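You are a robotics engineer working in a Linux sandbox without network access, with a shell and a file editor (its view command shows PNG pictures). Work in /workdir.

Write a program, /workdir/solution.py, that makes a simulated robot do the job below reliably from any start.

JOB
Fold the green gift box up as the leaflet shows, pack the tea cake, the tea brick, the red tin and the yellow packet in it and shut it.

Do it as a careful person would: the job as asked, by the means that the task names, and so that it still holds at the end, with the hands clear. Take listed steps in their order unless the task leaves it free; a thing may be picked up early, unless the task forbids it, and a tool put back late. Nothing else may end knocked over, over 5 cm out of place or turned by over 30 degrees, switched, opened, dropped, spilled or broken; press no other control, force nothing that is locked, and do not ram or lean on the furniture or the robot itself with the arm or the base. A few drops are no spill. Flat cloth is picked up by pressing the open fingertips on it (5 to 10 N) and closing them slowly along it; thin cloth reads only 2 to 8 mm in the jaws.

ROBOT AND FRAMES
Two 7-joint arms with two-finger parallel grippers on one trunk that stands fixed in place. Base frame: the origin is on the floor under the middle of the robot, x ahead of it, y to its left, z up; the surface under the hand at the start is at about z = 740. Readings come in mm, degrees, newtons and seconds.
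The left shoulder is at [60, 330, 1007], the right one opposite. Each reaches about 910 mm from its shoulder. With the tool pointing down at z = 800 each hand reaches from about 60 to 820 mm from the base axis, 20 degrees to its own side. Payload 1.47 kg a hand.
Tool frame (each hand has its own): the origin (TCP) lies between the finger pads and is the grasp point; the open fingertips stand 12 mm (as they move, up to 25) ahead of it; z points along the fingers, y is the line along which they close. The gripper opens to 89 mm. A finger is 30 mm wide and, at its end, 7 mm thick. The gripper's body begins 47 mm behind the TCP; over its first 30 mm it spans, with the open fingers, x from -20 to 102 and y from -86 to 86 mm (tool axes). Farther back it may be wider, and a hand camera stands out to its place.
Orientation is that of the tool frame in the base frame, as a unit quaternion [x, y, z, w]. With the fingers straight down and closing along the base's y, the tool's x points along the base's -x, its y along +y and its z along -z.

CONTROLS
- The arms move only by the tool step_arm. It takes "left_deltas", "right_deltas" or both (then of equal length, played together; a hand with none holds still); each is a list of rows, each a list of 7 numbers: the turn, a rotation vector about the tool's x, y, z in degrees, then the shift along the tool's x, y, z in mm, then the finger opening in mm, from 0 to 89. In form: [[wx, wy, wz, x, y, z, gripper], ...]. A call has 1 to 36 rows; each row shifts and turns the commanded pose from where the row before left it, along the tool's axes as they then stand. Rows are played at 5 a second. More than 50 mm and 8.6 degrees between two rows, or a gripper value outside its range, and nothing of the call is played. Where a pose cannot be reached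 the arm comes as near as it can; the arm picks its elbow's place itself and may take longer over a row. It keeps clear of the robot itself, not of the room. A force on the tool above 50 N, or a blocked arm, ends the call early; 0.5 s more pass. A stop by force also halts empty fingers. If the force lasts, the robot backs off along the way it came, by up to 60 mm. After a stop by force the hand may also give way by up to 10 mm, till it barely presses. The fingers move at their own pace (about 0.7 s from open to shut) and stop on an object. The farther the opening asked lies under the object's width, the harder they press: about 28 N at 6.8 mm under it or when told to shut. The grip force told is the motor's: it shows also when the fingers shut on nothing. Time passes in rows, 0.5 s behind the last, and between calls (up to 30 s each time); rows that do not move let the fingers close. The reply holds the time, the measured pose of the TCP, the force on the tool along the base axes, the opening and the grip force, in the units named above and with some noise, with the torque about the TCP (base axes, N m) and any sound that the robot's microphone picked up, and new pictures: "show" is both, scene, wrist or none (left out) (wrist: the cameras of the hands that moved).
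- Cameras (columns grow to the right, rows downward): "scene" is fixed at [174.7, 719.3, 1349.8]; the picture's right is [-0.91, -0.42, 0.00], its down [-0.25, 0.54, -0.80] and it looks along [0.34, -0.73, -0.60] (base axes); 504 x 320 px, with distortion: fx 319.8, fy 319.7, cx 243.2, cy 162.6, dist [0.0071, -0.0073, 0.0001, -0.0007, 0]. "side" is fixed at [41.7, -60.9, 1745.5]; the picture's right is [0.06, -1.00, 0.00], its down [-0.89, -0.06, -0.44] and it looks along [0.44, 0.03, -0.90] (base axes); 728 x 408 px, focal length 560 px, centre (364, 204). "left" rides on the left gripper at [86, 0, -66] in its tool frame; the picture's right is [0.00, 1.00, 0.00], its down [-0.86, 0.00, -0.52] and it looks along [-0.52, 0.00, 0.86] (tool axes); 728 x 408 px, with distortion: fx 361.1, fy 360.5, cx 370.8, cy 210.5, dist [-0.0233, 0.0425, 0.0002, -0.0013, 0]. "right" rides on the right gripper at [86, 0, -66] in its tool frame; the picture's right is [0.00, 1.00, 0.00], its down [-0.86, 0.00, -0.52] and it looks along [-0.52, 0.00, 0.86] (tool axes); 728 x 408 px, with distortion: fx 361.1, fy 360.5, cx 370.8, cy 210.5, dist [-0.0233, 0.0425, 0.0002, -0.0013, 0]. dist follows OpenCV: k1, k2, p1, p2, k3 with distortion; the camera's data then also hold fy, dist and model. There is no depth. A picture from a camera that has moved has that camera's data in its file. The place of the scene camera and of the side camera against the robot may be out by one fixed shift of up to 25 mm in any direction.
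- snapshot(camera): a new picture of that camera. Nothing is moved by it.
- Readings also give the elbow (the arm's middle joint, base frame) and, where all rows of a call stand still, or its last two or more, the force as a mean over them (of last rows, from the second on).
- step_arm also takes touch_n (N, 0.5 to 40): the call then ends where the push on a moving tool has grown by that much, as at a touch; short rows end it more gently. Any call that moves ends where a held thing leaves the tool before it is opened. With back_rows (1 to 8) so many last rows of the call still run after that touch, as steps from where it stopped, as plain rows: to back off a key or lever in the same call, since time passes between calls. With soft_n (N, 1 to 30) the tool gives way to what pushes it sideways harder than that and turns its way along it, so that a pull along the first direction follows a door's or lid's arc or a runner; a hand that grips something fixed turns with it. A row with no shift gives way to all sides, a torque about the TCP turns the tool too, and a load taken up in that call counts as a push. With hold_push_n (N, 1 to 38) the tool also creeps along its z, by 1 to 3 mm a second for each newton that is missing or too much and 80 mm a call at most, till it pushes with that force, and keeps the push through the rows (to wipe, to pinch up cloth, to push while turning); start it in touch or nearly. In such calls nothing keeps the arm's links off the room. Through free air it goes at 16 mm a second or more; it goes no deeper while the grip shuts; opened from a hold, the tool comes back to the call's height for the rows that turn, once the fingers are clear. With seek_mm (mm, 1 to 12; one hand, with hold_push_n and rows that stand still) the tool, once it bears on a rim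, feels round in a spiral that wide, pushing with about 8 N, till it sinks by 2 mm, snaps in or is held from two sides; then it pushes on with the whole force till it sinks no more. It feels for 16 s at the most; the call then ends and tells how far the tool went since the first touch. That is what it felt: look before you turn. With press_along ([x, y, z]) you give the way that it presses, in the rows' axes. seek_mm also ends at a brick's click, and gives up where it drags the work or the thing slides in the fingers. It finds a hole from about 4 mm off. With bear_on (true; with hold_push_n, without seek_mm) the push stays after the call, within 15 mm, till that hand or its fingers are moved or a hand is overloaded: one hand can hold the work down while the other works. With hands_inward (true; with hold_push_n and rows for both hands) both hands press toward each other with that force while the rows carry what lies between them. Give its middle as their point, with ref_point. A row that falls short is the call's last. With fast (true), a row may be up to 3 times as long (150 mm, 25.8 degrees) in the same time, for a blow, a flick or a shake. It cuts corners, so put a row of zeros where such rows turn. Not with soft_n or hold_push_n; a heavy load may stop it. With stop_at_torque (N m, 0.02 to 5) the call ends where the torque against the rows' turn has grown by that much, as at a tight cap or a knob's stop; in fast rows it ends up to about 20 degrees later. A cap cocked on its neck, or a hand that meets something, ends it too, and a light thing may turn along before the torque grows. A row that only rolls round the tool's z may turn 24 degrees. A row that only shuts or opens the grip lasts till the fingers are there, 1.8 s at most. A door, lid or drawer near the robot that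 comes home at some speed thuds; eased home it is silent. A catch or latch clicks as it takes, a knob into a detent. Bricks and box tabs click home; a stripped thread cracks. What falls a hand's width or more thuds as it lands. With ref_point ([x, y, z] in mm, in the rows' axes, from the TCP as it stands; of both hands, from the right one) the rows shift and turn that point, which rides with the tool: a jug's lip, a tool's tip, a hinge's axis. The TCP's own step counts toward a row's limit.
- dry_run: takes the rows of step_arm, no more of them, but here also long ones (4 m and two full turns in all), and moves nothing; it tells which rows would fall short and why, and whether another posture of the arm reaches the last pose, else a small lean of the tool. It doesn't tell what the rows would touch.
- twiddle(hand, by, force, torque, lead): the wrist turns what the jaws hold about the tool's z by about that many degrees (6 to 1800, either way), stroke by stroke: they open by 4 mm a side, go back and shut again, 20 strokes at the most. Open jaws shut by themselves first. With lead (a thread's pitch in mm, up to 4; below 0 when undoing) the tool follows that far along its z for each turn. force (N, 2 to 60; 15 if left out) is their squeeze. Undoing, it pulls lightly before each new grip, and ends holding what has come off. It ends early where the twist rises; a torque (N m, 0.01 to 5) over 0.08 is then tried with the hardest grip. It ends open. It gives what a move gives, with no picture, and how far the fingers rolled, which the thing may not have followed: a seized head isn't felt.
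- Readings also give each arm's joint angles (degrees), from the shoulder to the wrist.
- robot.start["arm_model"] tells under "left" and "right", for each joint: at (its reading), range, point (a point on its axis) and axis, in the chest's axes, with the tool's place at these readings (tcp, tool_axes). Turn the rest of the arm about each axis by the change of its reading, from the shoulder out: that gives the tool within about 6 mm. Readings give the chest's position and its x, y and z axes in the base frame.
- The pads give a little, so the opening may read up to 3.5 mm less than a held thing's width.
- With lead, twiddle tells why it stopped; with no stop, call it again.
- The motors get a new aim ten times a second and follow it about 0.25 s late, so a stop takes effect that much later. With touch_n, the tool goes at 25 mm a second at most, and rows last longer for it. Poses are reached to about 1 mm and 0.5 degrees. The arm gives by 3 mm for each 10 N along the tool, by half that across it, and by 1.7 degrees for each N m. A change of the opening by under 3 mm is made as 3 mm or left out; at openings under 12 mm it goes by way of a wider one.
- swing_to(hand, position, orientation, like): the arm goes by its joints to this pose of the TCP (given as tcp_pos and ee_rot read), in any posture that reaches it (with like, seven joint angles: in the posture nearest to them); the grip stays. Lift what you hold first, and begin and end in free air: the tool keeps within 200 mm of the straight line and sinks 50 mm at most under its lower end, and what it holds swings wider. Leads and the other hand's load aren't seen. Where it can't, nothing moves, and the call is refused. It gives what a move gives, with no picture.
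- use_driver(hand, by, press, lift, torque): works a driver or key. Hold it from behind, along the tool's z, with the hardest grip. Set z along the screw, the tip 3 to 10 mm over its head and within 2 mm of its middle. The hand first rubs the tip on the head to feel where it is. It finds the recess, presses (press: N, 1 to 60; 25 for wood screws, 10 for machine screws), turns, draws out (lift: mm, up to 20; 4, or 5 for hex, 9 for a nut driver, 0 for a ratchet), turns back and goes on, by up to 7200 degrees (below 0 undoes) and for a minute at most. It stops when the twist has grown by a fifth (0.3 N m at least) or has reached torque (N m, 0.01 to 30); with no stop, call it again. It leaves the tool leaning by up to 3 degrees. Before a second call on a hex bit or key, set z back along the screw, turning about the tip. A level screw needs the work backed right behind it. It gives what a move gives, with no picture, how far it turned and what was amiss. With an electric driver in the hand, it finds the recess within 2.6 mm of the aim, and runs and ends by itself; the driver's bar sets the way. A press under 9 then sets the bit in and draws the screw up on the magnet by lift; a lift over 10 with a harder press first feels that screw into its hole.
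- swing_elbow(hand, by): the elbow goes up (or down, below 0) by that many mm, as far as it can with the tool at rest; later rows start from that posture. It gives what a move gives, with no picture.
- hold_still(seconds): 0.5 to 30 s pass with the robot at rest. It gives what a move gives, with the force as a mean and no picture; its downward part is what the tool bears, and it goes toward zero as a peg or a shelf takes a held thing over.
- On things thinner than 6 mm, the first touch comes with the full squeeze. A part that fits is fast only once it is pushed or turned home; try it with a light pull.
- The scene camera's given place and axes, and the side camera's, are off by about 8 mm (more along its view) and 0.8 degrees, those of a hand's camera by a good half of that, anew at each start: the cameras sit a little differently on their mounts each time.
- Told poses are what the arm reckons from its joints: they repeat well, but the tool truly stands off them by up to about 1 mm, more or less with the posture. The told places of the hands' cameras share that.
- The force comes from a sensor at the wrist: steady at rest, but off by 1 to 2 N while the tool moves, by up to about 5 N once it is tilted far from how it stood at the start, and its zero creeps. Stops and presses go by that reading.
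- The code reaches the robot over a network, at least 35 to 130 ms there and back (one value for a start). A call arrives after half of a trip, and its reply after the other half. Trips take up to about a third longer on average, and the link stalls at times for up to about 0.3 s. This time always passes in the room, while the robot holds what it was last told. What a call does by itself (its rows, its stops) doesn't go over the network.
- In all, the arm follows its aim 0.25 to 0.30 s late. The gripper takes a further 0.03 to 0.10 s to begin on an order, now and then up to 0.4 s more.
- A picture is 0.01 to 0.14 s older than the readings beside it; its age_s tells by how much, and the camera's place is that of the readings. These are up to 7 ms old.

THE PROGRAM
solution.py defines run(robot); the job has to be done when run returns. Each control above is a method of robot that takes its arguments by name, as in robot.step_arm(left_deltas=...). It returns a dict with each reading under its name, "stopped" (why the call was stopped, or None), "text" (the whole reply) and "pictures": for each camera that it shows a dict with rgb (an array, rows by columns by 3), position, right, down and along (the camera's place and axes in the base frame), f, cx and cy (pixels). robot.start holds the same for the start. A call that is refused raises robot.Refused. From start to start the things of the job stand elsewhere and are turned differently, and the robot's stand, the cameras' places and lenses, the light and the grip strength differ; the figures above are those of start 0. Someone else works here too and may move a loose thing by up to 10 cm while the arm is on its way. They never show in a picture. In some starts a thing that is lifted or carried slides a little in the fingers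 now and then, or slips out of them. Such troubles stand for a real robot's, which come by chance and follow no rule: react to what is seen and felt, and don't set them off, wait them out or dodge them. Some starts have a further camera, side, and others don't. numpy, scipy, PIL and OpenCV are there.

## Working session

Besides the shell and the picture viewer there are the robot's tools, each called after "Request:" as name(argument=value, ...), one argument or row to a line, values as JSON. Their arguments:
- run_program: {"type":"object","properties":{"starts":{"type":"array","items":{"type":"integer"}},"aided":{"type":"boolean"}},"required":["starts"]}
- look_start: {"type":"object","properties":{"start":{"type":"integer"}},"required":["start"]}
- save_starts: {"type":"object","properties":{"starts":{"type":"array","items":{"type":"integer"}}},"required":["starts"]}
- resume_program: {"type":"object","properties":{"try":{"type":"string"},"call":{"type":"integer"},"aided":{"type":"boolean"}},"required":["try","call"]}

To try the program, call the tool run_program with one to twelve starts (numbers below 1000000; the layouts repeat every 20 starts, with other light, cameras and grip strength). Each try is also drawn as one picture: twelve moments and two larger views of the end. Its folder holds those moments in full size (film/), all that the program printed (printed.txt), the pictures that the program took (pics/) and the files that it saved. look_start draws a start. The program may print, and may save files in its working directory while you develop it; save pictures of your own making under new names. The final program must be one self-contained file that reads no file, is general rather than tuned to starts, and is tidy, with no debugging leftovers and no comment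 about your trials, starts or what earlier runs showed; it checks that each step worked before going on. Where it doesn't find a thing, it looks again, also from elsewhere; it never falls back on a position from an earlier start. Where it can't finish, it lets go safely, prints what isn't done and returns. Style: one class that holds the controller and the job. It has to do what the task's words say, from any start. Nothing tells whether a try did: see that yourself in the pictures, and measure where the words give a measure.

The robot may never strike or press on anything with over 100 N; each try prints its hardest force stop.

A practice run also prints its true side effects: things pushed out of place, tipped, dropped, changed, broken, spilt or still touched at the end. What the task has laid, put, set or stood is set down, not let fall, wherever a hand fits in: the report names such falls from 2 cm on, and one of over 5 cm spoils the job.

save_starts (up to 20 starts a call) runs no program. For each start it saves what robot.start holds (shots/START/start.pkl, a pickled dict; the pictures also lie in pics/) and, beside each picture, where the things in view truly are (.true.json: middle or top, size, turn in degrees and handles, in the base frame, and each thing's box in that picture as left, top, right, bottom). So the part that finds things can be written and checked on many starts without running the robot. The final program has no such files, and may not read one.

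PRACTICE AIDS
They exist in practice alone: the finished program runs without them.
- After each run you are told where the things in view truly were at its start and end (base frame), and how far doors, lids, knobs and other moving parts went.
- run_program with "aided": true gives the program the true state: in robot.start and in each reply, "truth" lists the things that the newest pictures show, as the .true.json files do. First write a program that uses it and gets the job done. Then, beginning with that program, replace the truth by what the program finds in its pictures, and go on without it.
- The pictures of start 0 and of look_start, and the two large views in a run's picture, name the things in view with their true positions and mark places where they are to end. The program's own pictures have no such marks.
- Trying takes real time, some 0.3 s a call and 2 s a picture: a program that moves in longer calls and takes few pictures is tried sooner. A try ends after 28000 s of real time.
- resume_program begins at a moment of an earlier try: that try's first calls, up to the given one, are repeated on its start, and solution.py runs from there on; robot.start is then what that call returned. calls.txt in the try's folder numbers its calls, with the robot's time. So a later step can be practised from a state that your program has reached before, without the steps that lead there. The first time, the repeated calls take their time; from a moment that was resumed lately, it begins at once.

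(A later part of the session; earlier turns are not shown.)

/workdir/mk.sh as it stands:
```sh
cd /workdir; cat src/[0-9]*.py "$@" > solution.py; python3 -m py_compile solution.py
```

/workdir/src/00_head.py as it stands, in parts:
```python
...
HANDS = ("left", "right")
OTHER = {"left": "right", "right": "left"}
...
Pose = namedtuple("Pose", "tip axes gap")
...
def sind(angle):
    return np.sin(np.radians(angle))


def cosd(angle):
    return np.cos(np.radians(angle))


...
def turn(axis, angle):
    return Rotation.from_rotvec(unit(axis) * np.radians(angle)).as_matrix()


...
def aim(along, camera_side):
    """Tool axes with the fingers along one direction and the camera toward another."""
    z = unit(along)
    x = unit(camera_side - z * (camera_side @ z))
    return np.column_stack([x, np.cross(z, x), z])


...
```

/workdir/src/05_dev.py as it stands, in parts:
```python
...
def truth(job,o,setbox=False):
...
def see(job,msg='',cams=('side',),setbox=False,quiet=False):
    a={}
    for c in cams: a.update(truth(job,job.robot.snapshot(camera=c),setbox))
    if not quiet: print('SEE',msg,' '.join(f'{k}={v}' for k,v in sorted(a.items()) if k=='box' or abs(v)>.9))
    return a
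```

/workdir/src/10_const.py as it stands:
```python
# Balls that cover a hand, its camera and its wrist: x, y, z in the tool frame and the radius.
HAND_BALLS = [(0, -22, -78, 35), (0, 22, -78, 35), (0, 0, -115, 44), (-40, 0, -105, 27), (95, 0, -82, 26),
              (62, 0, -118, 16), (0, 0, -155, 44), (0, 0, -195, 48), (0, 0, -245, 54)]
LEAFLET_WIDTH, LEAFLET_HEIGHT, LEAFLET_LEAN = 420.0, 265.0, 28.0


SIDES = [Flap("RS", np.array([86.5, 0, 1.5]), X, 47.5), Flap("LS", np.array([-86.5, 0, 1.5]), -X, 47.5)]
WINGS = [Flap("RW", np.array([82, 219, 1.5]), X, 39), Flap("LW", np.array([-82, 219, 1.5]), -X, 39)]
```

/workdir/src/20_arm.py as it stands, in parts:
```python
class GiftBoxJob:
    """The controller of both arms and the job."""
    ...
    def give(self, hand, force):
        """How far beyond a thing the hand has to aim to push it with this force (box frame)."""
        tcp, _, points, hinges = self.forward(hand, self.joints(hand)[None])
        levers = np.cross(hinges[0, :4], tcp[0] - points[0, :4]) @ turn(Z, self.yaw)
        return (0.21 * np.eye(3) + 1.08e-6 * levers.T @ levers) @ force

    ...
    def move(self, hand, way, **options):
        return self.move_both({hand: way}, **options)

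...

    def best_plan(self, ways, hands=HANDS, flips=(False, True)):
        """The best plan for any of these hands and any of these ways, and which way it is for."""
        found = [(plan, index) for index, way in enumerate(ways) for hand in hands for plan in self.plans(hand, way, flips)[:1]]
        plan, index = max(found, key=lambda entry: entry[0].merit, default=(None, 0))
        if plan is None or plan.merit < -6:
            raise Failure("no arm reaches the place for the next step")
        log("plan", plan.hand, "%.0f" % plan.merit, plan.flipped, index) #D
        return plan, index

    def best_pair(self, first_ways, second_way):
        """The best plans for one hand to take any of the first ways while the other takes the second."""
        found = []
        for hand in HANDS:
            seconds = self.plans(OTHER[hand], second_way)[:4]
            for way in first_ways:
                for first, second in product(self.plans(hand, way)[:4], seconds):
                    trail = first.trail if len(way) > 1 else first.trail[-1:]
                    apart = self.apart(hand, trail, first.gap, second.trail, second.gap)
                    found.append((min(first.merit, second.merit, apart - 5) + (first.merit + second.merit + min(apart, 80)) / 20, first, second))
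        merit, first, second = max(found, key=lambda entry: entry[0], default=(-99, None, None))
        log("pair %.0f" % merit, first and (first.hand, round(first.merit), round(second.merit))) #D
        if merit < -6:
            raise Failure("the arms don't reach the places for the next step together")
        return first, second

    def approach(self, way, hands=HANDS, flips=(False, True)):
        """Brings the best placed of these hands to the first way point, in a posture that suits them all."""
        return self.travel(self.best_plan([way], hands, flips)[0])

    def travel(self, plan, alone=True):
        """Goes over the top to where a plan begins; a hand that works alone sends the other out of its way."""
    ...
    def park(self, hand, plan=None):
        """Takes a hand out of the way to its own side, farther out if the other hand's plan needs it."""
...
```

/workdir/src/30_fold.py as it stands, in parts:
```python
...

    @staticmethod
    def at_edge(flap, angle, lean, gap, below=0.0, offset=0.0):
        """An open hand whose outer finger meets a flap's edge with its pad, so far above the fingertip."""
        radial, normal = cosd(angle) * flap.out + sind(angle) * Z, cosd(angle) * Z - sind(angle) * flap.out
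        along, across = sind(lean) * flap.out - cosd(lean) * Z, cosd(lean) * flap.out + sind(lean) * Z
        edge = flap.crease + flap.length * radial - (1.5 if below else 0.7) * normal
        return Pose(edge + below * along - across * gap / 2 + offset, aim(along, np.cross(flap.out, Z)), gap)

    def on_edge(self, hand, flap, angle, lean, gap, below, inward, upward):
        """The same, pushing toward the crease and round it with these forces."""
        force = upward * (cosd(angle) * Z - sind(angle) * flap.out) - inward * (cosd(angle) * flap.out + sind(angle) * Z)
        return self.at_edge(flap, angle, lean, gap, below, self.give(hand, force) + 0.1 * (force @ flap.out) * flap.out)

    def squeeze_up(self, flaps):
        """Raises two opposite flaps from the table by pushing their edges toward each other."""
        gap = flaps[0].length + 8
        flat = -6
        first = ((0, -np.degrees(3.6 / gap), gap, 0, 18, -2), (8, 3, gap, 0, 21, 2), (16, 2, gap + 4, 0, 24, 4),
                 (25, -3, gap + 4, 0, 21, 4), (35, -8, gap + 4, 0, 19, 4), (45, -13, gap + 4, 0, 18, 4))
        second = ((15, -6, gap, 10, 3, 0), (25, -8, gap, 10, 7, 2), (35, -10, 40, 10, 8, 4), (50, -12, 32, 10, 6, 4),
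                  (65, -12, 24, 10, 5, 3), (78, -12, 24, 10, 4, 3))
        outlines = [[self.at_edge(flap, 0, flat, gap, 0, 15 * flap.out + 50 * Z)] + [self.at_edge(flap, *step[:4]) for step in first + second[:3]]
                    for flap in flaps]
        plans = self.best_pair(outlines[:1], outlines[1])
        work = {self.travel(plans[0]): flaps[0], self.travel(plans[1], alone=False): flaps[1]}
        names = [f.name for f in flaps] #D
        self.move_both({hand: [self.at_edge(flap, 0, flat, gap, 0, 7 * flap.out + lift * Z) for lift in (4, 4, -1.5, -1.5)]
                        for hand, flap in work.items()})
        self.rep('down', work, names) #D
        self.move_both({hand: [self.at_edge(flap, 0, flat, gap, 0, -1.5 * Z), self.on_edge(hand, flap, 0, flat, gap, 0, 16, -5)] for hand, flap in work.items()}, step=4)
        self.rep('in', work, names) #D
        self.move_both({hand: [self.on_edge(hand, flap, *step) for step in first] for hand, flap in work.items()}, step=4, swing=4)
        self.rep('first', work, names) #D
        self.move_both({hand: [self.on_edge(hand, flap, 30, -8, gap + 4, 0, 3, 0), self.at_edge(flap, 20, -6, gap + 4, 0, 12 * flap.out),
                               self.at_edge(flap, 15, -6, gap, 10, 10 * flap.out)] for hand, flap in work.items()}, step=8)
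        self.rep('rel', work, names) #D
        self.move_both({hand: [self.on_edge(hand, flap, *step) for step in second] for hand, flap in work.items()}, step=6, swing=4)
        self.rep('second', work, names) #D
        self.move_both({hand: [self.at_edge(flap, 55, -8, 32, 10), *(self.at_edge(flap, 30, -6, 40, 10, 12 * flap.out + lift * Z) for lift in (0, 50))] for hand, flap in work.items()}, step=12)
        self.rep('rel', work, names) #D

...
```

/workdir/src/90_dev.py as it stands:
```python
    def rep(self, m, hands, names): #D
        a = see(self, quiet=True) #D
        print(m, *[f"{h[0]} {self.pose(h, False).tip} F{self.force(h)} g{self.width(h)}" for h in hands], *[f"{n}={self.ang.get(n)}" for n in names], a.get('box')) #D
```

Request:
run_program(
  starts=[0],
  aided=true,
)

```text
start 0: the program ran to its end; ended at 169 s after 67 calls; force stops 0; side effects: none; picture: runs/025_start0/film.png
truly, at the start (base frame, mm): green gift box middle [443.0, 84.0, 741.0], turned -177.0 degrees; tea cake middle [552.0, 333.0, 750.0], turned -88.0 degrees; green gift box inside top [444.0, 83.0, 743.0], turned -177.0 degrees; tea brick middle [517.0, -395.0, 749.0], turned 95.0 degrees; red tin middle [378.0, 382.0, 750.0], turned 154.0 degrees; yellow packet middle [354.0, -461.0, 750.0], turned 141.0 degrees; green gift box front wall middle [438.0, 189.0, 741.0], turned to -0.0 degrees (shut 90.0, open 0.0); green gift box wall top middle [437.0, 216.0, 741.0], turned to -0.0 degrees (shut 90.0, open 0.0); green gift box inner wall middle [436.0, 243.0, 741.0], turned to 0.0 degrees (shut 90.0, open 0.0); green gift box right front ear middle [328.0, 186.0, 741.0], turned to -0.0 degrees (shut 90.0, open 0.0); green gift box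 lid middle [453.0, -121.0, 741.0], turned to 0.0 degrees (shut 90.0, open 0.0); green gift box lid flap middle [458.0, -216.0, 741.0], turned to 0.0 degrees (shut 90.0, open 0.0); green gift box left front ear middle [548.0, 197.0, 741.0], turned to -0.0 degrees (shut 90.0, open 0.0); green gift box right lid wing middle [354.0, -129.0, 741.0], turned to 0.0 degrees (shut 90.0, open 0.0); green gift box right side middle [333.0, 79.0, 741.0], turned to 0.0 degrees (shut 90.0, open 0.0); green gift box left lid wing middle [554.0, -119.0, 741.0], turned to 0.0 degrees (shut 90.0, open 0.0)
truly, at the end (base frame, mm): green gift box middle [449.0, 85.0, 741.0], turned -177.0 degrees; tea cake middle [552.0, 333.0, 750.0], turned -88.0 degrees; green gift box inside top [449.0, 83.0, 743.0], turned -177.0 degrees; tea brick middle [517.0, -395.0, 749.0], turned 95.0 degrees; red tin middle [378.0, 382.0, 750.0], turned 154.0 degrees; yellow packet middle [354.0, -461.0, 750.0], turned 141.0 degrees; green gift box left side middle [544.0, 90.0, 763.0], turned to 67.4 degrees (shut 90.0, open 0.0); green gift box left back ear middle [549.0, -15.0, 763.0], turned to 0.0 degrees (shut 90.0, open 0.0); green gift box left front ear middle [539.0, 197.0, 763.0], turned to 0.0 degrees (shut 90.0, open 0.0); gift box leaflet middle [744.0, 98.0, 873.0], turned -102.0 degrees; green gift box front wall middle [444.0, 190.0, 742.0], turned to 0.1 degrees (shut 90.0, open 0.0); green gift box back wall middle [454.0, -20.0, 742.0], turned to 0.0 degrees (shut 90.0, open 0.0); green gift box wall top middle [442.0, 217.0, 742.0], turned to -0.0 degrees (shut 90.0, open 0.0); green gift box inner wall middle [441.0, 244.0, 742.0], turned to 0.0 degrees (shut 90.0, open 0.0);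 green gift box left lid wing middle [559.0, -118.0, 742.0], turned to 0.3 degrees (shut 90.0, open 0.0); green gift box right side middle [355.0, 81.0, 764.0], turned to 70.6 degrees (shut 90.0, open 0.0)
truly, parts that move: green gift box front wall turns from 90 (shut) to 0 (open) degrees: -0 at the start, -0.1 to 0.2 on the way, 0.1 at the end; green gift box wall top turns from 90 (shut) to 0 (open) degrees: -0 at the start, -0 to -0 on the way, -0 at the end; green gift box inner wall turns from 90 (shut) to 0 (open) degrees: 0 at the start, 0 to 0 on the way, 0 at the end; green gift box right front ear turns from 90 (shut) to 0 (open) degrees: -0 at the start, -0.2 to -0 on the way, -0.2 at the end; green gift box lid turns from 90 (shut) to 0 (open) degrees: 0 at the start, 0 to 0.1 on the way, -0 at the end; green gift box lid flap turns from 90 (shut) to 0 (open) degrees: 0 at the start, 0 to 0 on the way, 0 at the end; green gift box left front ear turns from 90 (shut) to 0 (open) degrees: -0 at the start, -0 to -0 on the way, 0 at the end; green gift box right lid wing turns from 90 (shut) to 0 (open) degrees: 0 at the start, 0 to 0.1 on the way, 0.1 at the end
pair 21 ('right', 24, 16)
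arrived right [ 2.5  0.3 -2.4]
down r [113.1  -0.4   3.4] F[0.6 0.5 2.7] g56.0 l [-114.    -0.1    3.4] F[ 0.3 -0.9  3.7] g56.0 RS=0.0 LS=0.0 (443.0, 84.0, 741.0, -177.0, 0)
in r [103.4   0.9   2.5] F[13.4 -1.1  2.3] g58.4 l [-104.6    1.1    2.5] F[-14.3  -0.4   3.7] g58.8 RS=-0.0 LS=-0.0 (444.0, 84.0, 742.0, -177.0, 0)
first r [88.1  1.5 40.4] F[12.5  0.8  6.2] g62.4 l [-88.6   0.7  38.6] F[-12.8  -1.1   6.9] g62.4 RS=46.4 LS=43.2 (443.0, 83.0, 741.0, -177.0, 0)
rel r [114.5  -0.2   5.5] F[ 0.3 -0.5  0.2] g55.6 l [-114.     0.     4.7] F[ 0.1 -0.   0.2] g55.6 RS=19.9 LS=18.2 (443.0, 84.0, 742.0, -177.0, 0)
second r [83.6  0.7 38.4] F[ 4.  -0.8 -0.5] g24.4 l [-82.3   0.5  38.2] F[-3.8  0.5  0. ] g25.2 RS=79.9 LS=76.5 (442.0, 84.0, 744.0, -177.0, 0)
rel r [119.1   0.1  66. ] F[-0.  -0.1  0. ] g39.6 l [-119.3   -0.3   65.6] F[-0.1 -0.2  0.1] g39.6 RS=38.7 LS=36.2 (443.0, 85.0, 742.0, -177.0, 0)
plan right 24 False 0
arrived right [ 1.5 -0.8 -0.4]
pinch r [100.8  -0.5  26.5] F[1.4 0.4 2.8] g3.2 RS=59.0 (445.0, 85.0, 741.0, -177.0, 0)
over r [81.8 -0.5 30.5] F[1.2 0.9 4.6] g3.2 RS=99.3 (443.0, 85.0, 741.0, -177.0, 0)
[0.01, -0.1, 0.0]
open r [125.4  -0.3  69.4] F[0.3 0.1 0.1] g40.0 RS=50.3 (446.0, 84.0, 741.0, -177.0, 0)
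plan right 25 False 0
pinch r [101.2  -0.8  26.5] F[1.4 0.2 2.4] g2.8 RS=59.3 (447.0, 85.0, 741.0, -177.0, 0)
over r [73.5 -1.  26.9] F[0.4 1.  2.5] g2.8 RS=119.5 (445.0, 85.0, 741.0, -177.0, 0)
[-0.03, -0.06, -0.01]
open r [118.1  -0.2  72.3] F[0.  0.3 0.3] g40.0 RS=61.4 (447.0, 84.0, 741.0, -177.0, 0)
plan right 25 False 0
pinch r [99.3  0.  26.5] F[-1.  -0.2  1.6] g2.8 RS=61.1 (448.0, 85.0, 742.0, -177.0, 0)
over r [66.6  0.1 22. ] F[0.6 0.1 2.5] g3.2 RS=134.4 (447.0, 84.0, 741.0, -177.0, 0)
[0.06, -0.06, 0.12]
open r [106.5   0.1  76.2] F[ 0.1 -0.4  0. ] g40.0 RS=71.2 (449.0, 85.0, 741.0, -177.0, 0)
plan left 16 False 0
arrived left [-0.9  1.1 -1.7]
pinch l [-100.3    1.    27.9] F[-0.4  0.8  2.5] g3.2 LS=58.4 (446.0, 84.0, 741.0, -177.0, 0)
over l [-73.5   0.7  28.6] F[-0.4  0.   5.4] g2.8 LS=120.0 (452.0, 85.0, 741.0, -177.0, 0)
[-0.01, -0.13, 0.04]
[0.02, -0.16, 0.05]
open l [-118.3   -0.2   72.4] F[ 0.   0.1 -0.5] g40.0 LS=67.4 (449.0, 85.0, 741.0, -177.0, 0)
SEE  LS=67.4 RS=70.6 box=(449.0, 85.0, 741.0, -177.0, 0)
```

```bash
cd /workdir && python3 - <<'EOF'
s=open('src/30_fold.py').read()
i=s.index("    @staticmethod\n    def on_face")
s=s[:i]+'''    @staticmethod
    def on_face(flap, angle, gap, slant=None, depth=17.0, touching=False):
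        """A hand with a flap's edge so deep between its fingers, in line with the flap or at another slant.

        The flap lies midway between the fingertips or, with touching, against the outer one.
        """
        slant = angle if slant is None else slant
        tip = flap.crease + (flap.length - depth) * (cosd(angle) * flap.out + sind(angle) * Z)
        if touching:
            tip = tip + gap / 2 * (cosd(slant) * Z - sind(slant) * flap.out) - 1.5 * (cosd(angle) * Z - sind(angle) * flap.out)
        return Pose(tip, aim(-cosd(slant) * flap.out - sind(slant) * Z, np.cross(flap.out, Z)), gap)

    def crease(self, flap, now, overfold, rest, seconds=3):
        """Takes a raised flap by its faces, lays it over inward and lets it back up to where it will stay."""
        slant = float(np.clip(now, 62, 110))
        around = self.on_face(flap, now, 36, slant)
        take = [around, around._replace(gap=14), self.on_face(flap, (now + slant) / 2, 7, slant), self.on_face(flap, slant, 0)]
        swing = [self.on_face(flap, angle, 0) for angle in np.linspace(slant, 132, 8)]
        press = [self.on_face(flap, 132 + share * (overfold - 132), gap, 132 - share * 27, touching=True)
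                 for share, gap in ((0.05, 6), (0.2, 10), (0.4, 13.5), (0.6, 17), (0.8, 20.5), (1, 24))]
        back = [self.on_face(flap, angle, 0) for angle in np.linspace(132, rest, 5)]
        hand = self.approach([around._replace(tip=around.tip - 45 * around.axes[:, 2])] + take + swing[-1:] + press[-1:])
        self.move(hand, take + swing[:1], step=15)
        self.rep('pinch', [hand], [flap.name]) #D
        self.move(hand, swing + press, swing=6)
        self.rep('over', [hand], [flap.name]) #D
        self.state = self.robot.hold_still(seconds=seconds)
        self.move(hand, press[::-1] + back[:1] + back + [back[-1]._replace(gap=30), self.on_face(flap, rest, 30, depth=-30)], step=20, swing=6)
        self.rep('open', [hand], [flap.name]) #D
'''
open('src/30_fold.py','w').write(s)
EOF
cat > w/e12.py <<'EOF'
def run(robot):
    b=GiftBoxJob(robot); truth(b,robot.start,True)
    b.squeeze_up(SIDES)
    for f,o in zip(SIDES,(158,168)):
        see(b,setbox=True,quiet=True); b.crease(f,b.ang[f.name],o,88)
    see(b)
EOF
sh mk.sh w/e12.py
```

```text
(no output)
```

Request:
run_program(
  starts=[0,3,13],
  aided=true,
)

```text
start 0: the program ran to its end; ended at 99 s after 48 calls; force stops 0; side effects: none; picture: runs/026_start0/film.png
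truly, at the start (base frame, mm): green gift box middle [443.0, 84.0, 741.0], turned -177.0 degrees; tea cake middle [552.0, 333.0, 750.0], turned -88.0 degrees; green gift box inside top [444.0, 83.0, 743.0], turned -177.0 degrees; tea brick middle [517.0, -395.0, 749.0], turned 95.0 degrees; red tin middle [378.0, 382.0, 750.0], turned 154.0 degrees; yellow packet middle [354.0, -461.0, 750.0], turned 141.0 degrees; green gift box front wall middle [438.0, 189.0, 741.0], turned to -0.0 degrees (shut 90.0, open 0.0); green gift box wall top middle [437.0, 216.0, 741.0], turned to -0.0 degrees (shut 90.0, open 0.0); green gift box inner wall middle [436.0, 243.0, 741.0], turned to 0.0 degrees (shut 90.0, open 0.0); green gift box right front ear middle [328.0, 186.0, 741.0], turned to -0.0 degrees (shut 90.0, open 0.0); green gift box lid middle [453.0, -121.0, 741.0], turned to 0.0 degrees (shut 90.0, open 0.0); green gift box lid flap middle [458.0, -216.0, 741.0], turned to 0.0 degrees (shut 90.0, open 0.0); green gift box left front ear middle [548.0, 197.0, 741.0], turned to -0.0 degrees (shut 90.0, open 0.0); green gift box right lid wing middle [354.0, -129.0, 741.0], turned to 0.0 degrees (shut 90.0, open 0.0); green gift box right side middle [333.0, 79.0, 741.0], turned to 0.0 degrees (shut 90.0, open 0.0); green gift box left lid wing middle [554.0, -119.0, 741.0], turned to 0.0 degrees (shut 90.0, open 0.0)
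truly, at the end (base frame, mm): green gift box middle [444.0, 86.0, 741.0], turned -177.0 degrees; tea cake middle [552.0, 333.0, 750.0], turned -88.0 degrees; green gift box inside top [444.0, 85.0, 743.0], turned -177.0 degrees; tea brick middle [517.0, -395.0, 749.0], turned 95.0 degrees; red tin middle [378.0, 382.0, 750.0], turned 154.0 degrees; yellow packet middle [354.0, -461.0, 750.0], turned 141.0 degrees; green gift box left side middle [534.0, 91.0, 765.0], turned to 82.4 degrees (shut 90.0, open 0.0); green gift box left back ear middle [540.0, -14.0, 765.0], turned to -3.4 degrees (shut 90.0, open 0.0); green gift box left front ear middle [530.0, 198.0, 765.0], turned to -3.1 degrees (shut 90.0, open 0.0); green gift box back wall middle [449.0, -19.0, 742.0], turned to 0.0 degrees (shut 90.0, open 0.0); green gift box front wall middle [439.0, 192.0, 742.0], turned to 0.1 degrees (shut 90.0, open 0.0); green gift box wall top middle [438.0, 218.0, 742.0], turned to -0.0 degrees (shut 90.0, open 0.0); green gift box right side middle [353.0, 82.0, 765.0], turned to 77.4 degrees (shut 90.0, open 0.0); gift box leaflet middle [744.0, 98.0, 873.0], turned -102.0 degrees; green gift box inner wall middle [437.0, 245.0, 742.0], turned to -0.0 degrees (shut 90.0, open 0.0); green gift box right back ear middle [357.0, -23.0, 764.0], turned to -1.3 degrees (shut 90.0, open 0.0)
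truly, parts that move: green gift box front wall turns from 90 (shut) to 0 (open) degrees: -0 at the start, -0.1 to 0.1 on the way, 0.1 at the end; green gift box wall top turns from 90 (shut) to 0 (open) degrees: -0 at the start, -0 to -0 on the way, -0 at the end; green gift box inner wall turns from 90 (shut) to 0 (open) degrees: 0 at the start, 0 to 0 on the way, -0 at the end; green gift box right front ear turns from 90 (shut) to 0 (open) degrees: -0 at the start, -1.8 to -0 on the way, -1.2 at the end; green gift box lid turns from 90 (shut) to 0 (open) degrees: 0 at the start, 0 to 0.3 on the way, -0 at the end; green gift box lid flap turns from 90 (shut) to 0 (open) degrees: 0 at the start, 0 to 0 on the way, 0 at the end; green gift box left front ear turns from 90 (shut) to 0 (open) degrees: -0 at the start, -16.3 to -0 on the way, -3.1 at the end; green gift box right lid wing turns from 90 (shut) to 0 (open) degrees: 0 at the start, 0 to 0.1 on the way, 0.1 at the end
pair 21 ('right', 24, 16)
arrived right [ 1.6 -0.3  0.1]
arrived left [ 1.4  1.4 -0.8]
down r [113.5  -0.3   3.5] F[0.  0.4 2.2] g56.0 l [-114.4   -0.6    3.4] F[ 0.  -1.   2.8] g56.0 RS=0.0 LS=0.0 (443.0, 84.0, 741.0, -177.0, 0)
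in r [103.3   1.3   2.8] F[12.7 -0.3  0.5] g58.4 l [-105.     0.1    2.8] F[-13.6  -0.1   3.9] g58.4 RS=-0.0 LS=-0.0 (444.0, 84.0, 742.0, -177.0, 0)
first r [88.2  2.  40.4] F[12.6  2.2  6.2] g62.0 l [-88.8  -0.2  38.5] F[-13.   -1.    5.8] g62.0 RS=46.2 LS=43.3 (443.0, 84.0, 741.0, -177.0, 0)
rel r [114.3  -0.3   6.5] F[0.4 0.4 0.2] g56.0 l [-113.9   -0.6    4.4] F[0.  0.  0.2] g55.2 RS=19.8 LS=18.2 (442.0, 84.0, 742.0, -177.0, 0)
second r [84.9 -0.  39. ] F[ 4.4  0.2 -0.6] g24.4 l [-82.7  -0.5  37.7] F[-4.1 -0.1  0. ] g24.4 RS=81.3 LS=74.9 (440.0, 84.0, 744.0, -177.0, 0)
rel r [119.3  -0.1  66.4] F[ 0.2  0.5 -0.2] g39.6 l [-119.3   -0.7   64.9] F[ 0.3 -0.2  0. ] g39.6 RS=39.3 LS=35.1 (442.0, 85.0, 742.0, -177.0, 0)
plan right 24 False 0
pinch r [100.4  -0.6  29.1] F[-1.3 -0.1  2.5] g3.2 RS=60.2 (444.0, 86.0, 741.0, -177.0, 0)
over r [47.6 -2.  15.2] F[ 2.8 -0.2  7.3] g24.8 RS=135.3 (453.0, 86.0, 741.0, -178.0, 0)
open r [89.  -0.6 78.4] F[-0.2  0.2 -0.3] g30.0 RS=77.9 (444.0, 85.0, 741.0, -177.0, 0)
plan left 21 False 0
pinch l [-101.6   -0.    31.1] F[ 0.5 -0.6  3.1] g3.6 LS=58.6 (441.0, 86.0, 741.0, -178.0, 0)
over l [-53.3   0.1  17.4] F[-4.6 -3.6 14.7] g25.6 LS=140.0 (446.0, 86.0, 741.0, -177.0, 0)
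open l [-89.6  -0.3  80.3] F[-0.1  0.  -0.7] g30.0 LS=82.4 (444.0, 86.0, 741.0, -177.0, 0)
SEE  LBE=-3.4 LFE=-3.1 LS=82.4 RBE=-1.3 RS=77.4 box=(444.0, 86.0, 741.0, -177.0, 0)

start 3: the program crashed; ended at 63 s after 32 calls; force stops 0; side effects: none; picture: runs/026_start3/film.png
truly, at the start (base frame, mm): green gift box middle [448.0, 26.0, 741.0], turned 178.0 degrees; tea cake middle [452.0, 403.0, 750.0], turned -1.0 degrees; green gift box inside top [448.0, 24.0, 743.0], turned 178.0 degrees; tea brick middle [576.0, -296.0, 749.0], turned -21.0 degrees; red tin middle [374.0, 318.0, 750.0], turned 95.0 degrees; yellow packet middle [369.0, -419.0, 750.0], turned -163.0 degrees; green gift box left lid wing middle [539.0, -187.0, 741.0], turned to 0.0 degrees (shut 90.0, open 0.0); green gift box left back ear middle [553.0, -83.0, 741.0], turned to 0.0 degrees (shut 90.0, open 0.0); green gift box lid middle [439.0, -179.0, 741.0], turned to 0.0 degrees (shut 90.0, open 0.0); green gift box lid flap middle [435.0, -275.0, 741.0], turned to 0.0 degrees (shut 90.0, open 0.0); green gift box back wall middle [443.0, -79.0, 741.0], turned to -0.0 degrees (shut 90.0, open 0.0); green gift box inner wall middle [455.0, 184.0, 741.0], turned to 0.0 degrees (shut 90.0, open 0.0); green gift box wall top middle [454.0, 158.0, 741.0], turned to -0.0 degrees (shut 90.0, open 0.0); green gift box left side middle [558.0, 21.0, 741.0], turned to 0.0 degrees (shut 90.0, open 0.0); green gift box front wall middle [452.0, 131.0, 741.0], turned to -0.0 degrees (shut 90.0, open 0.0); green gift box right front ear middle [343.0, 138.0, 741.0], turned to -0.0 degrees (shut 90.0, open 0.0)
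truly, at the end (base frame, mm): green gift box middle [451.0, 25.0, 742.0], turned 178.0 degrees; tea cake middle [452.0, 403.0, 750.0], turned -1.0 degrees; green gift box inside top [451.0, 23.0, 743.0], turned 178.0 degrees; tea brick middle [576.0, -296.0, 749.0], turned -21.0 degrees; red tin middle [374.0, 318.0, 750.0], turned 95.0 degrees; yellow packet middle [369.0, -419.0, 750.0], turned -163.0 degrees; green gift box right side middle [359.0, 29.0, 765.0], turned to 77.7 degrees (shut 90.0, open 0.0); green gift box right back ear middle [354.0, -75.0, 764.0], turned to -1.3 degrees (shut 90.0, open 0.0); green gift box right front ear middle [363.0, 136.0, 764.0], turned to -1.3 degrees (shut 90.0, open 0.0); green gift box back wall middle [446.0, -80.0, 742.0], turned to -0.0 degrees (shut 90.0, open 0.0); green gift box front wall middle [455.0, 130.0, 742.0], turned to 0.2 degrees (shut 90.0, open 0.0); green gift box wall top middle [456.0, 157.0, 742.0], turned to -0.0 degrees (shut 90.0, open 0.0); green gift box inner wall middle [457.0, 184.0, 742.0], turned to -0.0 degrees (shut 90.0, open 0.0); green gift box left side middle [556.0, 21.0, 756.0], turned to 37.2 degrees (shut 90.0, open 0.0); green gift box right lid wing middle [342.0, -179.0, 742.0], turned to 0.0 degrees (shut 90.0, open 0.0); green gift box left back ear middle [551.0, -84.0, 756.0], turned to 0.0 degrees (shut 90.0, open 0.0)
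truly, parts that move: green gift box left lid wing turns from 90 (shut) to 0 (open) degrees: 0 at the start, 0 to 0 on the way, 0 at the end; green gift box left back ear turns from 90 (shut) to 0 (open) degrees: 0 at the start, 0 to 0 on the way, 0 at the end; green gift box lid turns from 90 (shut) to 0 (open) degrees: 0 at the start, 0 to 0.2 on the way, -0 at the end; green gift box lid flap turns from 90 (shut) to 0 (open) degrees: 0 at the start, 0 to 0 on the way, 0 at the end; green gift box back wall turns from 90 (shut) to 0 (open) degrees: -0 at the start, -0.3 to 0.1 on the way, -0 at the end; green gift box inner wall turns from 90 (shut) to 0 (open) degrees: 0 at the start, 0 to 0 on the way, -0 at the end; green gift box wall top turns from 90 (shut) to 0 (open) degrees: -0 at the start, -0 to -0 on the way, -0 at the end; green gift box left side turns from 90 (shut) to 0 (open) degrees: 0 at the start, 0 to 78.2 on the way, 37.2 at the end
pair 8 ('right', 24, 4)
arrived right [ 2.8  0.4 -0.1]
down r [113.6  -0.2   3.5] F[1.  1.7 5.7] g56.6 l [-114.     0.1    3.4] F[ 0.3 -0.5  3. ] g56.2 RS=0.0 LS=0.0 (448.0, 26.0, 741.0, 178.0, 0)
in r [103.8   1.    3.1] F[12.8 -1.1  4.1] g58.5 l [-104.1    1.1    2.9] F[-11.5  -2.2   5.8] g58.5 RS=-0.0 LS=-0.0 (448.0, 25.0, 742.0, 178.0, 0)
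first r [90.7  2.1 38.2] F[13.9  1.5  6.5] g62.4 l [-88.4   1.   38.2] F[-14.   -1.1   6.8] g62.0 RS=41.8 LS=42.8 (447.0, 24.0, 741.0, 178.0, 0)
rel r [114.3  -0.    4.8] F[ 0.3 -0.2  0.1] g55.8 l [-113.8    1.4    4.9] F[-0.2 -0.1  0.2] g55.4 RS=17.3 LS=17.9 (446.0, 24.0, 742.0, 178.0, 0)
second r [84.   1.2 38.9] F[ 3.9 -0.2  0. ] g25.4 l [-82.7   0.9  37. ] F[-4.3 -0.2 -0.4] g25.0 RS=76.1 LS=78.2 (448.0, 24.0, 743.0, 178.0, 0)
rel r [120.4   0.6  65.5] F[ 0.1  0.2 -0.1] g39.8 l [-119.1    0.5   65.2] F[ 0.2 -0.1  0.1] g40.2 RS=36.1 LS=38.0 (449.0, 25.0, 742.0, 178.0, 0)
plan right 25 False 0
pinch r [99.3 -0.4 30.1] F[-1.  -0.2  2.5] g3.1 RS=59.2 (453.0, 25.0, 741.0, 178.0, 0)
over r [47.6 -1.3 15. ] F[ 2.4 -1.   7.4] g25.0 RS=135.5 (460.0, 25.0, 741.0, 177.0, 0)
open r [88.6 -0.4 78.8] F[-0.   0.3 -0.1] g30.0 RS=77.7 (451.0, 25.0, 742.0, 178.0, 0)
Traceback (most recent call last):
  File "solution.py", line 492, in run
    see(b,setbox=True,quiet=True); b.crease(f,b.ang[f.name],o,88)
                                   ~~~~~~~~^^^^^^^^^^^^^^^^^^^^^^
  File "solution.py", line 475, in crease
    hand = self.approach([around._replace(tip=around.tip - 45 * around.axes[:, 2])] + take + swing[-1:] + press[-1:])
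  File "solution.py", line 358, in approach
    return self.travel(self.best_plan([way], hands, flips)[0])
                       ~~~~~~~~~~~~~~^^^^^^^^^^^^^^^^^^^^^
  File "solution.py", line 336, in best_plan
    raise Failure("no arm reaches the place for the next step")
<run_path>.Failure: no arm reaches the place for the next step

start 13: the program ran to its end; ended at 80 s after 42 calls; force stops 0; side effects: none; picture: runs/026_start13/film.png
truly, at the start (base frame, mm): green gift box middle [368.0, 62.0, 741.0], turned 179.0 degrees; tea cake middle [443.0, 412.0, 750.0], turned 136.0 degrees; green gift box inside top [368.0, 61.0, 743.0], turned 179.0 degrees; tea brick middle [440.0, -320.0, 749.0], turned -169.0 degrees; red tin middle [331.0, 422.0, 750.0], turned -157.0 degrees; yellow packet middle [286.0, -346.0, 750.0], turned 86.0 degrees; green gift box left lid wing middle [463.0, -148.0, 741.0], turned to 0.0 degrees (shut 90.0, open 0.0); green gift box lid middle [363.0, -143.0, 741.0], turned to 0.0 degrees (shut 90.0, open 0.0); green gift box lid flap middle [361.0, -238.0, 741.0], turned to 0.0 degrees (shut 90.0, open 0.0); green gift box left back ear middle [475.0, -45.0, 741.0], turned to 0.0 degrees (shut 90.0, open 0.0); green gift box inner wall middle [372.0, 221.0, 741.0], turned to 0.0 degrees (shut 90.0, open 0.0); green gift box wall top middle [371.0, 194.0, 741.0], turned to -0.0 degrees (shut 90.0, open 0.0); green gift box back wall middle [365.0, -43.0, 741.0], turned to -0.0 degrees (shut 90.0, open 0.0); green gift box front wall middle [371.0, 168.0, 741.0], turned to -0.0 degrees (shut 90.0, open 0.0); green gift box left front ear middle [481.0, 167.0, 741.0], turned to -0.0 degrees (shut 90.0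, open 0.0); green gift box right lid wing middle [263.0, -144.0, 741.0], turned to 0.0 degrees (shut 90.0, open 0.0)
truly, at the end (base frame, mm): green gift box middle [372.0, 62.0, 742.0], turned 177.0 degrees; tea cake middle [443.0, 412.0, 750.0], turned 136.0 degrees; green gift box inside top [372.0, 60.0, 743.0], turned 177.0 degrees; tea brick middle [440.0, -320.0, 749.0], turned -169.0 degrees; red tin middle [331.0, 422.0, 750.0], turned -157.0 degrees; yellow packet middle [286.0, -346.0, 750.0], turned 86.0 degrees; green gift box left side middle [462.0, 58.0, 765.0], turned to 82.4 degrees (shut 90.0, open 0.0); green gift box left back ear middle [459.0, -47.0, 765.0], turned to -4.4 degrees (shut 90.0, open 0.0); green gift box left front ear middle [468.0, 165.0, 765.0], turned to -4.1 degrees (shut 90.0, open 0.0); green gift box back wall middle [367.0, -44.0, 742.0], turned to -0.3 degrees (shut 90.0, open 0.0); green gift box front wall middle [377.0, 167.0, 742.0], turned to 0.4 degrees (shut 90.0, open 0.0); green gift box wall top middle [378.0, 194.0, 742.0], turned to -0.0 degrees (shut 90.0, open 0.0); green gift box right side middle [275.0, 66.0, 763.0], turned to 63.8 degrees (shut 90.0, open 0.0); gift box leaflet middle [669.0, 105.0, 873.0], turned -95.0 degrees; green gift box inner wall middle [379.0, 220.0, 742.0], turned to -0.0 degrees (shut 90.0, open 0.0); green gift box right back ear middle [271.0, -39.0, 763.0], turned to 0.0 degrees (shut 90.0, open 0.0)
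truly, parts that move: green gift box left lid wing turns from 90 (shut) to 0 (open) degrees: 0 at the start, 0 to 0.8 on the way, 0.8 at the end; green gift box lid turns from 90 (shut) to 0 (open) degrees: 0 at the start, -0.1 to 0.2 on the way, -0.1 at the end; green gift box lid flap turns from 90 (shut) to 0 (open) degrees: 0 at the start, 0 to 0 on the way, 0 at the end; green gift box left back ear turns from 90 (shut) to 0 (open) degrees: 0 at the start, -17.4 to 0 on the way, -4.4 at the end; green gift box inner wall turns from 90 (shut) to 0 (open) degrees: 0 at the start, 0 to 0 on the way, -0 at the end; green gift box wall top turns from 90 (shut) to 0 (open) degrees: -0 at the start, -0 to -0 on the way, -0 at the end; green gift box back wall turns from 90 (shut) to 0 (open) degrees: -0 at the start, -0.4 to 0.1 on the way, -0.3 at the end; green gift box front wall turns from 90 (shut) to 0 (open) degrees: -0 at the start, -0 to 0.4 on the way, 0.4 at the end
pair 19 ('left', 21, 24)
down l [114.   -0.2   3.1] F[ 0.9 -1.8  6.1] g56.5 r [-113.3   -0.3    2.9] F[0.2 0.2 2.6] g56.1 RS=0.0 LS=0.0 (368.0, 62.0, 741.0, 179.0, 0)
in l [103.4   1.3   2.7] F[13.2 -0.6  8.2] g58.8 r [-103.6   -1.     2.2] F[-13.9   1.    5.1] g58.8 RS=-0.0 LS=-0.0 (368.0, 63.0, 741.0, 179.0, 0)
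first l [89.1 -0.7 39.5] F[13.1 -1.7  6.5] g61.9 r [-88.6  -1.9  38.4] F[-13.7  -0.6   6.8] g61.9 RS=44.0 LS=43.1 (368.0, 64.0, 741.0, 178.0, 0)
rel l [114.    0.7   4.9] F[0.2 0.  0. ] g55.2 r [-113.6    0.     4.2] F[ 0.   0.  -0.2] g55.2 RS=18.5 LS=18.1 (367.0, 62.0, 742.0, 178.0, 0)
second l [84.2  0.2 38.3] F[ 4.3  0.6 -0.4] g24.8 r [-82.   -1.3  38.3] F[-4.3 -0.6 -0.9] g24.8 RS=78.2 LS=76.9 (367.0, 63.0, 744.0, 178.0, 0)
rel l [119.2   0.5  65.4] F[ 0.2  0.1 -0.1] g39.9 r [-118.9   -0.9   65.8] F[-0.2  0.3  0.1] g40.3 RS=37.8 LS=36.5 (367.0, 62.0, 742.0, 178.0, 0)
plan right 24 False 0
arrived right [-0.4  1.4 -1.5]
pinch r [100.8  -0.4  30.1] F[ 0.5 -0.9  2.6] g3.1 RS=60.2 (369.0, 62.0, 741.0, 178.0, 0)
over r [47.6 -0.6 11.5] F[ 0.2 -0.1  0.4] g23.5 RS=73.8 (417.0, 56.0, 742.0, 175.0, 0)
open r [89.  -0.3 80. ] F[-0.1 -0.   0.3] g30.0 RS=64.5 (373.0, 61.0, 742.0, 177.0, 0)
plan right 24 True 0
pinch r [-100.8   -0.5   30.5] F[ 0.1 -0.3  2.8] g3.1 LS=59.4 (370.0, 62.0, 741.0, 178.0, 0)
over r [-51.4  -0.8  17.1] F[-3.3  3.  17.5] g26.0 LS=139.9 (373.0, 62.0, 741.0, 177.0, 0)
open r [-89.2  -0.3  79.2] F[ 0.1  0.4 -0.2] g30.0 LS=82.4 (372.0, 62.0, 742.0, 177.0, 0)
SEE  LBE=-4.4 LFE=-4.1 LS=82.4 RS=63.8 box=(372.0, 62.0, 742.0, 177.0, 0)
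```

```bash
cd /workdir && python3 - <<'EOF'
s=open('src/30_fold.py').read()
i=s.index("    @staticmethod\n    def on_face")
s=s[:i]+'''    @staticmethod
    def around(flap, angle, slant, spare=0.0, depth=17.0):
        """A slanted hand with a flap's edge so deep between its fingers, which have so much room to spare."""
        along, across = -cosd(slant) * flap.out - sind(slant) * Z, cosd(slant) * Z - sind(slant) * flap.out
        edge = flap.crease + flap.length * (cosd(angle) * flap.out + sind(angle) * Z)
        depth *= cosd(slant - angle) ** 0.5
        width = depth * np.tan(np.radians(slant - angle))
        gap = abs(width) + CARD + spare if spare or slant != angle else 0
        return Pose(edge + depth * along + width / 2 * across, aim(along, np.cross(flap.out, Z)), gap)

    def crease(self, flap, now, seconds):
        """Takes a raised flap by its faces, bends it well past the upright and lets it back to where it will stay."""
        def way(slant):
            return [self.around(flap, now, slant, 24, -25)._replace(tip=self.around(flap, now, slant, 24).tip + 45 * Z, gap=50),
                    self.around(flap, now, slant, 24), *(self.around(flap, angle, slant) for angle in np.linspace(now, slant, 5)),
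                    *(self.around(flap, angle, angle) for angle in np.linspace(slant, OVERFOLD, 8))]

        ways = [way(slant) for slant in (max(now, 65), max(now, 78), max(now, 90))]
        plan, index = self.best_plan(ways, handicap=4)
        hand = self.travel(plan)
        self.move(hand, ways[index][1:8], step=15)
        self.rep('pinch', [hand], [flap.name]) #D
        self.move(hand, ways[index][7:], swing=6)
        self.rep('over', [hand], [flap.name]) #D
        self.state = self.robot.hold_still(seconds=seconds)
        back = [self.around(flap, angle, angle) for angle in np.linspace(OVERFOLD, 80, 7)]
        self.move(hand, back + [back[-1]._replace(gap=30), Pose(back[-1].tip + 45 * Z, back[-1].axes, 30)], step=20, swing=6)
        self.rep('open', [hand], [flap.name]) #D

    def hold_down(self, spot, away, force, way):
        """One hand presses the card to the table at a spot while the other goes to where a way begins."""
        poses = [[Pose(spot + 35 * Z, aim(-Z, turn(Z, roll) @ away), 0), Pose(spot, aim(-Z, turn(Z, roll) @ away), 0)] for roll in (0, 60, -60)]
        holder, worker = self.best_pair(poses, way)
        hand = self.travel(holder)
        self.move(hand, [holder.start._replace(tip=spot + lift) for lift in (6 * Z, 3 * Z, self.give(hand, -force * Z))], step=8)
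        return self.travel(worker, alone=False)

    def let_go(self, hand):
        now = self.pose(hand, aimed=False)
        self.move(hand, [now, now._replace(tip=now.tip + 70 * Z)], step=25)

    def fold_ear(self, side, end, wall):
        """Turns an ear in about its upright crease; side and end are signs along x and y, wall is the side's angle."""
        def pose(angle, gap, wall=86, rise=0):
            up, inward = cosd(wall) * side * X + sind(wall) * Z, cosd(wall) * Z - sind(wall) * side * X
            along = cosd(angle) * end * Y + sind(angle) * inward
            return Pose(np.array([side * 86.5, end * 78.2, 1.5]) + (28 + rise) * up + 38 * along, aim(-up, along), gap)

        wall = np.clip(wall, 60, 90)
        take = [pose(0, 36, wall, 45), pose(0, 36, wall), pose(0, 0, wall), pose(0, 0)]
        arc = [pose(angle, 0) for angle in np.linspace(0, OVERFOLD, 10)]
        hand = self.hold_down(np.array([0, 150 if end < 0 else -125, CARD]), -end * Y, 12, take + arc)
        name = 'RL'[side < 0] + 'BF'[end < 0] + 'E' #D
        self.move(hand, take[1:] + arc, step=20)
        self.rep('over', [hand], [name, name[0] + 'S']) #D
        self.state = self.robot.hold_still(seconds=8)
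        self.move(hand, [pose(angle, 0) for angle in (120, 105, 90)] + [pose(78, 0, wall), pose(78, 24, wall), pose(78, 24, wall, 45)], step=20)
        self.let_go(OTHER[hand])
        self.rep('open', [hand], [name, name[0] + 'S']) #D
'''
open('src/30_fold.py','w').write(s)
s=open('src/20_arm.py').read()
s=s.replace('''    def best_plan(self, ways, hands=HANDS, flips=(False, True)):
        """The best plan for any of these hands and any of these ways, and which way it is for."""''','''    def best_plan(self, ways, hands=HANDS, flips=(False, True), handicap=0):
        """The best plan for any of these hands and ways, and which way it is for; later ways may bear a handicap."""''')
s=s.replace("key=lambda entry: entry[0].merit, default=(None, 0))","key=lambda entry: entry[0].merit - handicap * entry[1], default=(None, 0))")
s=s.replace("trail = first.trail if len(way) > 1 else first.trail[-1:]","trail = first.trail if len(first.trail) == len(second.trail) else first.trail[-1:]")
open('src/20_arm.py','w').write(s)
s=open('src/10_const.py').read()
s=s.replace("\nSIDES","\nCARD = 3.0\nOVERFOLD = 133.0  # A crease keeps a little over half of the angle that it was bent to.\nSIDES")
open('src/10_const.py','w').write(s)
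s=open('src/30_fold.py').read()
s=s.replace("        self.rep('down', work, names) #D\n","").replace("        self.rep('in', work, names) #D\n","").replace("        self.rep('rel', work, names) #D\n","")
open('src/30_fold.py','w').write(s)
EOF
cat > w/e12.py <<'EOF'
def run(robot):
    b=GiftBoxJob(robot); truth(b,robot.start,True)
    b.squeeze_up(SIDES)
    for f,o in zip(SIDES,(10,30)):
        see(b,setbox=True,quiet=True); b.crease(f,b.ang[f.name],o)
    for end in (-1,1):
        for side in (1,-1):
            see(b,setbox=True,quiet=True); b.fold_ear(side,end,b.ang['RL'[side<0]+'S'])
    b.park('left'); b.park('right'); see(b)
EOF
sh mk.sh w/e12.py
```

```text
(no output)
```

Request:
run_program(
  starts=[0],
  aided=true,
)

```text
start 0: the program crashed; ended at 78 s after 36 calls; force stops 0; side effects: none; picture: runs/027_start0/film.png
truly, at the start (base frame, mm): green gift box middle [443.0, 84.0, 741.0], turned -177.0 degrees; tea cake middle [552.0, 333.0, 750.0], turned -88.0 degrees; green gift box inside top [444.0, 83.0, 743.0], turned -177.0 degrees; tea brick middle [517.0, -395.0, 749.0], turned 95.0 degrees; red tin middle [378.0, 382.0, 750.0], turned 154.0 degrees; yellow packet middle [354.0, -461.0, 750.0], turned 141.0 degrees; green gift box front wall middle [438.0, 189.0, 741.0], turned to -0.0 degrees (shut 90.0, open 0.0); green gift box wall top middle [437.0, 216.0, 741.0], turned to -0.0 degrees (shut 90.0, open 0.0); green gift box inner wall middle [436.0, 243.0, 741.0], turned to 0.0 degrees (shut 90.0, open 0.0); green gift box right front ear middle [328.0, 186.0, 741.0], turned to -0.0 degrees (shut 90.0, open 0.0); green gift box lid middle [453.0, -121.0, 741.0], turned to 0.0 degrees (shut 90.0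, open 0.0); green gift box lid flap middle [458.0, -216.0, 741.0], turned to 0.0 degrees (shut 90.0, open 0.0); green gift box left front ear middle [548.0, 197.0, 741.0], turned to -0.0 degrees (shut 90.0, open 0.0); green gift box right lid wing middle [354.0, -129.0, 741.0], turned to 0.0 degrees (shut 90.0, open 0.0); green gift box right side middle [333.0, 79.0, 741.0], turned to 0.0 degrees (shut 90.0, open 0.0); green gift box left lid wing middle [554.0, -119.0, 741.0], turned to 0.0 degrees (shut 90.0, open 0.0)
truly, at the end (base frame, mm): green gift box middle [450.0, 83.0, 741.0], turned -177.0 degrees; tea cake middle [552.0, 333.0, 750.0], turned -88.0 degrees; green gift box inside top [450.0, 81.0, 743.0], turned -177.0 degrees; tea brick middle [517.0, -395.0, 749.0], turned 95.0 degrees; red tin middle [378.0, 382.0, 750.0], turned 154.0 degrees; yellow packet middle [354.0, -461.0, 750.0], turned 141.0 degrees; green gift box right side middle [357.0, 79.0, 764.0], turned to 72.9 degrees (shut 90.0, open 0.0); green gift box right back ear middle [362.0, -26.0, 764.0], turned to 0.0 degrees (shut 90.0, open 0.0); green gift box right front ear middle [352.0, 186.0, 764.0], turned to 0.0 degrees (shut 90.0, open 0.0); green gift box back wall middle [455.0, -22.0, 741.0], turned to -0.0 degrees (shut 90.0, open 0.0); green gift box front wall middle [445.0, 188.0, 742.0], turned to 0.1 degrees (shut 90.0, open 0.0); green gift box left front ear middle [550.0, 195.0, 755.0], turned to 0.0 degrees (shut 90.0, open 0.0); green gift box wall top middle [444.0, 215.0, 742.0], turned to 0.0 degrees (shut 90.0, open 0.0); green gift box left side middle [556.0, 88.0, 755.0], turned to 35.8 degrees (shut 90.0, open 0.0); green gift box inner wall middle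 [443.0, 242.0, 742.0], turned to 0.0 degrees (shut 90.0, open 0.0); green gift box left back ear middle [560.0, -17.0, 755.0], turned to 0.0 degrees (shut 90.0, open 0.0)
truly, parts that move: green gift box front wall turns from 90 (shut) to 0 (open) degrees: -0 at the start, -0 to 0.1 on the way, 0.1 at the end; green gift box wall top turns from 90 (shut) to 0 (open) degrees: -0 at the start, -0 to -0 on the way, 0 at the end; green gift box inner wall turns from 90 (shut) to 0 (open) degrees: 0 at the start, 0 to 0 on the way, 0 at the end; green gift box right front ear turns from 90 (shut) to 0 (open) degrees: -0 at the start, -0 to -0 on the way, 0 at the end; green gift box lid turns from 90 (shut) to 0 (open) degrees: 0 at the start, 0 to 0.1 on the way, -0 at the end; green gift box lid flap turns from 90 (shut) to 0 (open) degrees: 0 at the start, 0 to 0 on the way, 0 at the end; green gift box left front ear turns from 90 (shut) to 0 (open) degrees: -0 at the start, -0 to -0 on the way, 0 at the end; green gift box right lid wing turns from 90 (shut) to 0 (open) degrees: 0 at the start, 0 to 0.1 on the way, 0.1 at the end
pair 21 ('right', 24, 16)
arrived right [1.7 0.8 0.3]
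arrived left [-2.  -1.1  0.4]
first r [88.1  1.4 40.1] F[12.4  1.   6.6] g62.4 l [-88.5  -0.3  39.1] F[-13.1  -0.7   7.2] g62.4 RS=46.0 LS=43.1 (443.0, 84.0, 741.0, -177.0, 0)
second r [84.   0.3 38.7] F[ 4.  -0.8 -0.1] g24.4 l [-83.   -1.3  38.7] F[-4.5  0.4 -0.2] g24.4 RS=78.6 LS=76.8 (442.0, 84.0, 744.0, -177.0, 0)
plan right 24 False 0
arrived right [-0.1 -0.8 -2. ]
pinch r [97.7 -0.4 31.3] F[-0.1  0.6  3.6] g4.0 RS=57.4 (453.0, 84.0, 741.0, -177.0, 0)
CUT ['ar as the arm can: row 14 (row 14: joint 1 at its end (1 is at the shoulder); short by 5.0 mm and 5.0 degrees)'] None
over r [68.3 -1.8 31.9] F[ 0.5 -0.8  7.4] g3.2 RS=122.7 (442.0, 85.0, 741.0, -177.0, 0)
CUT [' far as the arm can: row 1 (row 1: joint 1 at its end (1 is at the shoulder); short by 6.0 mm and 5.0 degrees)'] None
open r [68.2 -1.3 31.2] F[-0.8 -0.9  6.5] g2.8 RS=123.6 (442.0, 85.0, 741.0, -177.0, 0)
plan left 24 False 0
CUT ['far as the arm can: row 2 (row 2: joint 1 at its end (1 is at the shoulder); short by 22.0 mm and 0.0 degrees)'] None
CUT ['ached as far as the arm can: row 5 (row 5: the arm would meet the other arm; short by 18.0 mm and 0.0 degrees)'] None
CUT ['ached as far as the arm can: row 1 (row 1: the arm would meet the other arm; short by 43.0 mm and 0.0 degrees)'] None
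Traceback (most recent call last):
  File "solution.py", line 520, in run
    see(b,setbox=True,quiet=True); b.crease(f,b.ang[f.name],o)
                                   ~~~~~~~~^^^^^^^^^^^^^^^^^^^
  File "solution.py", line 471, in crease
    hand = self.travel(plan)
  File "solution.py", line 385, in travel
    raise Failure(f"the {hand} hand was stopped on its way")
<run_path>.Failure: the left hand was stopped on its way
```

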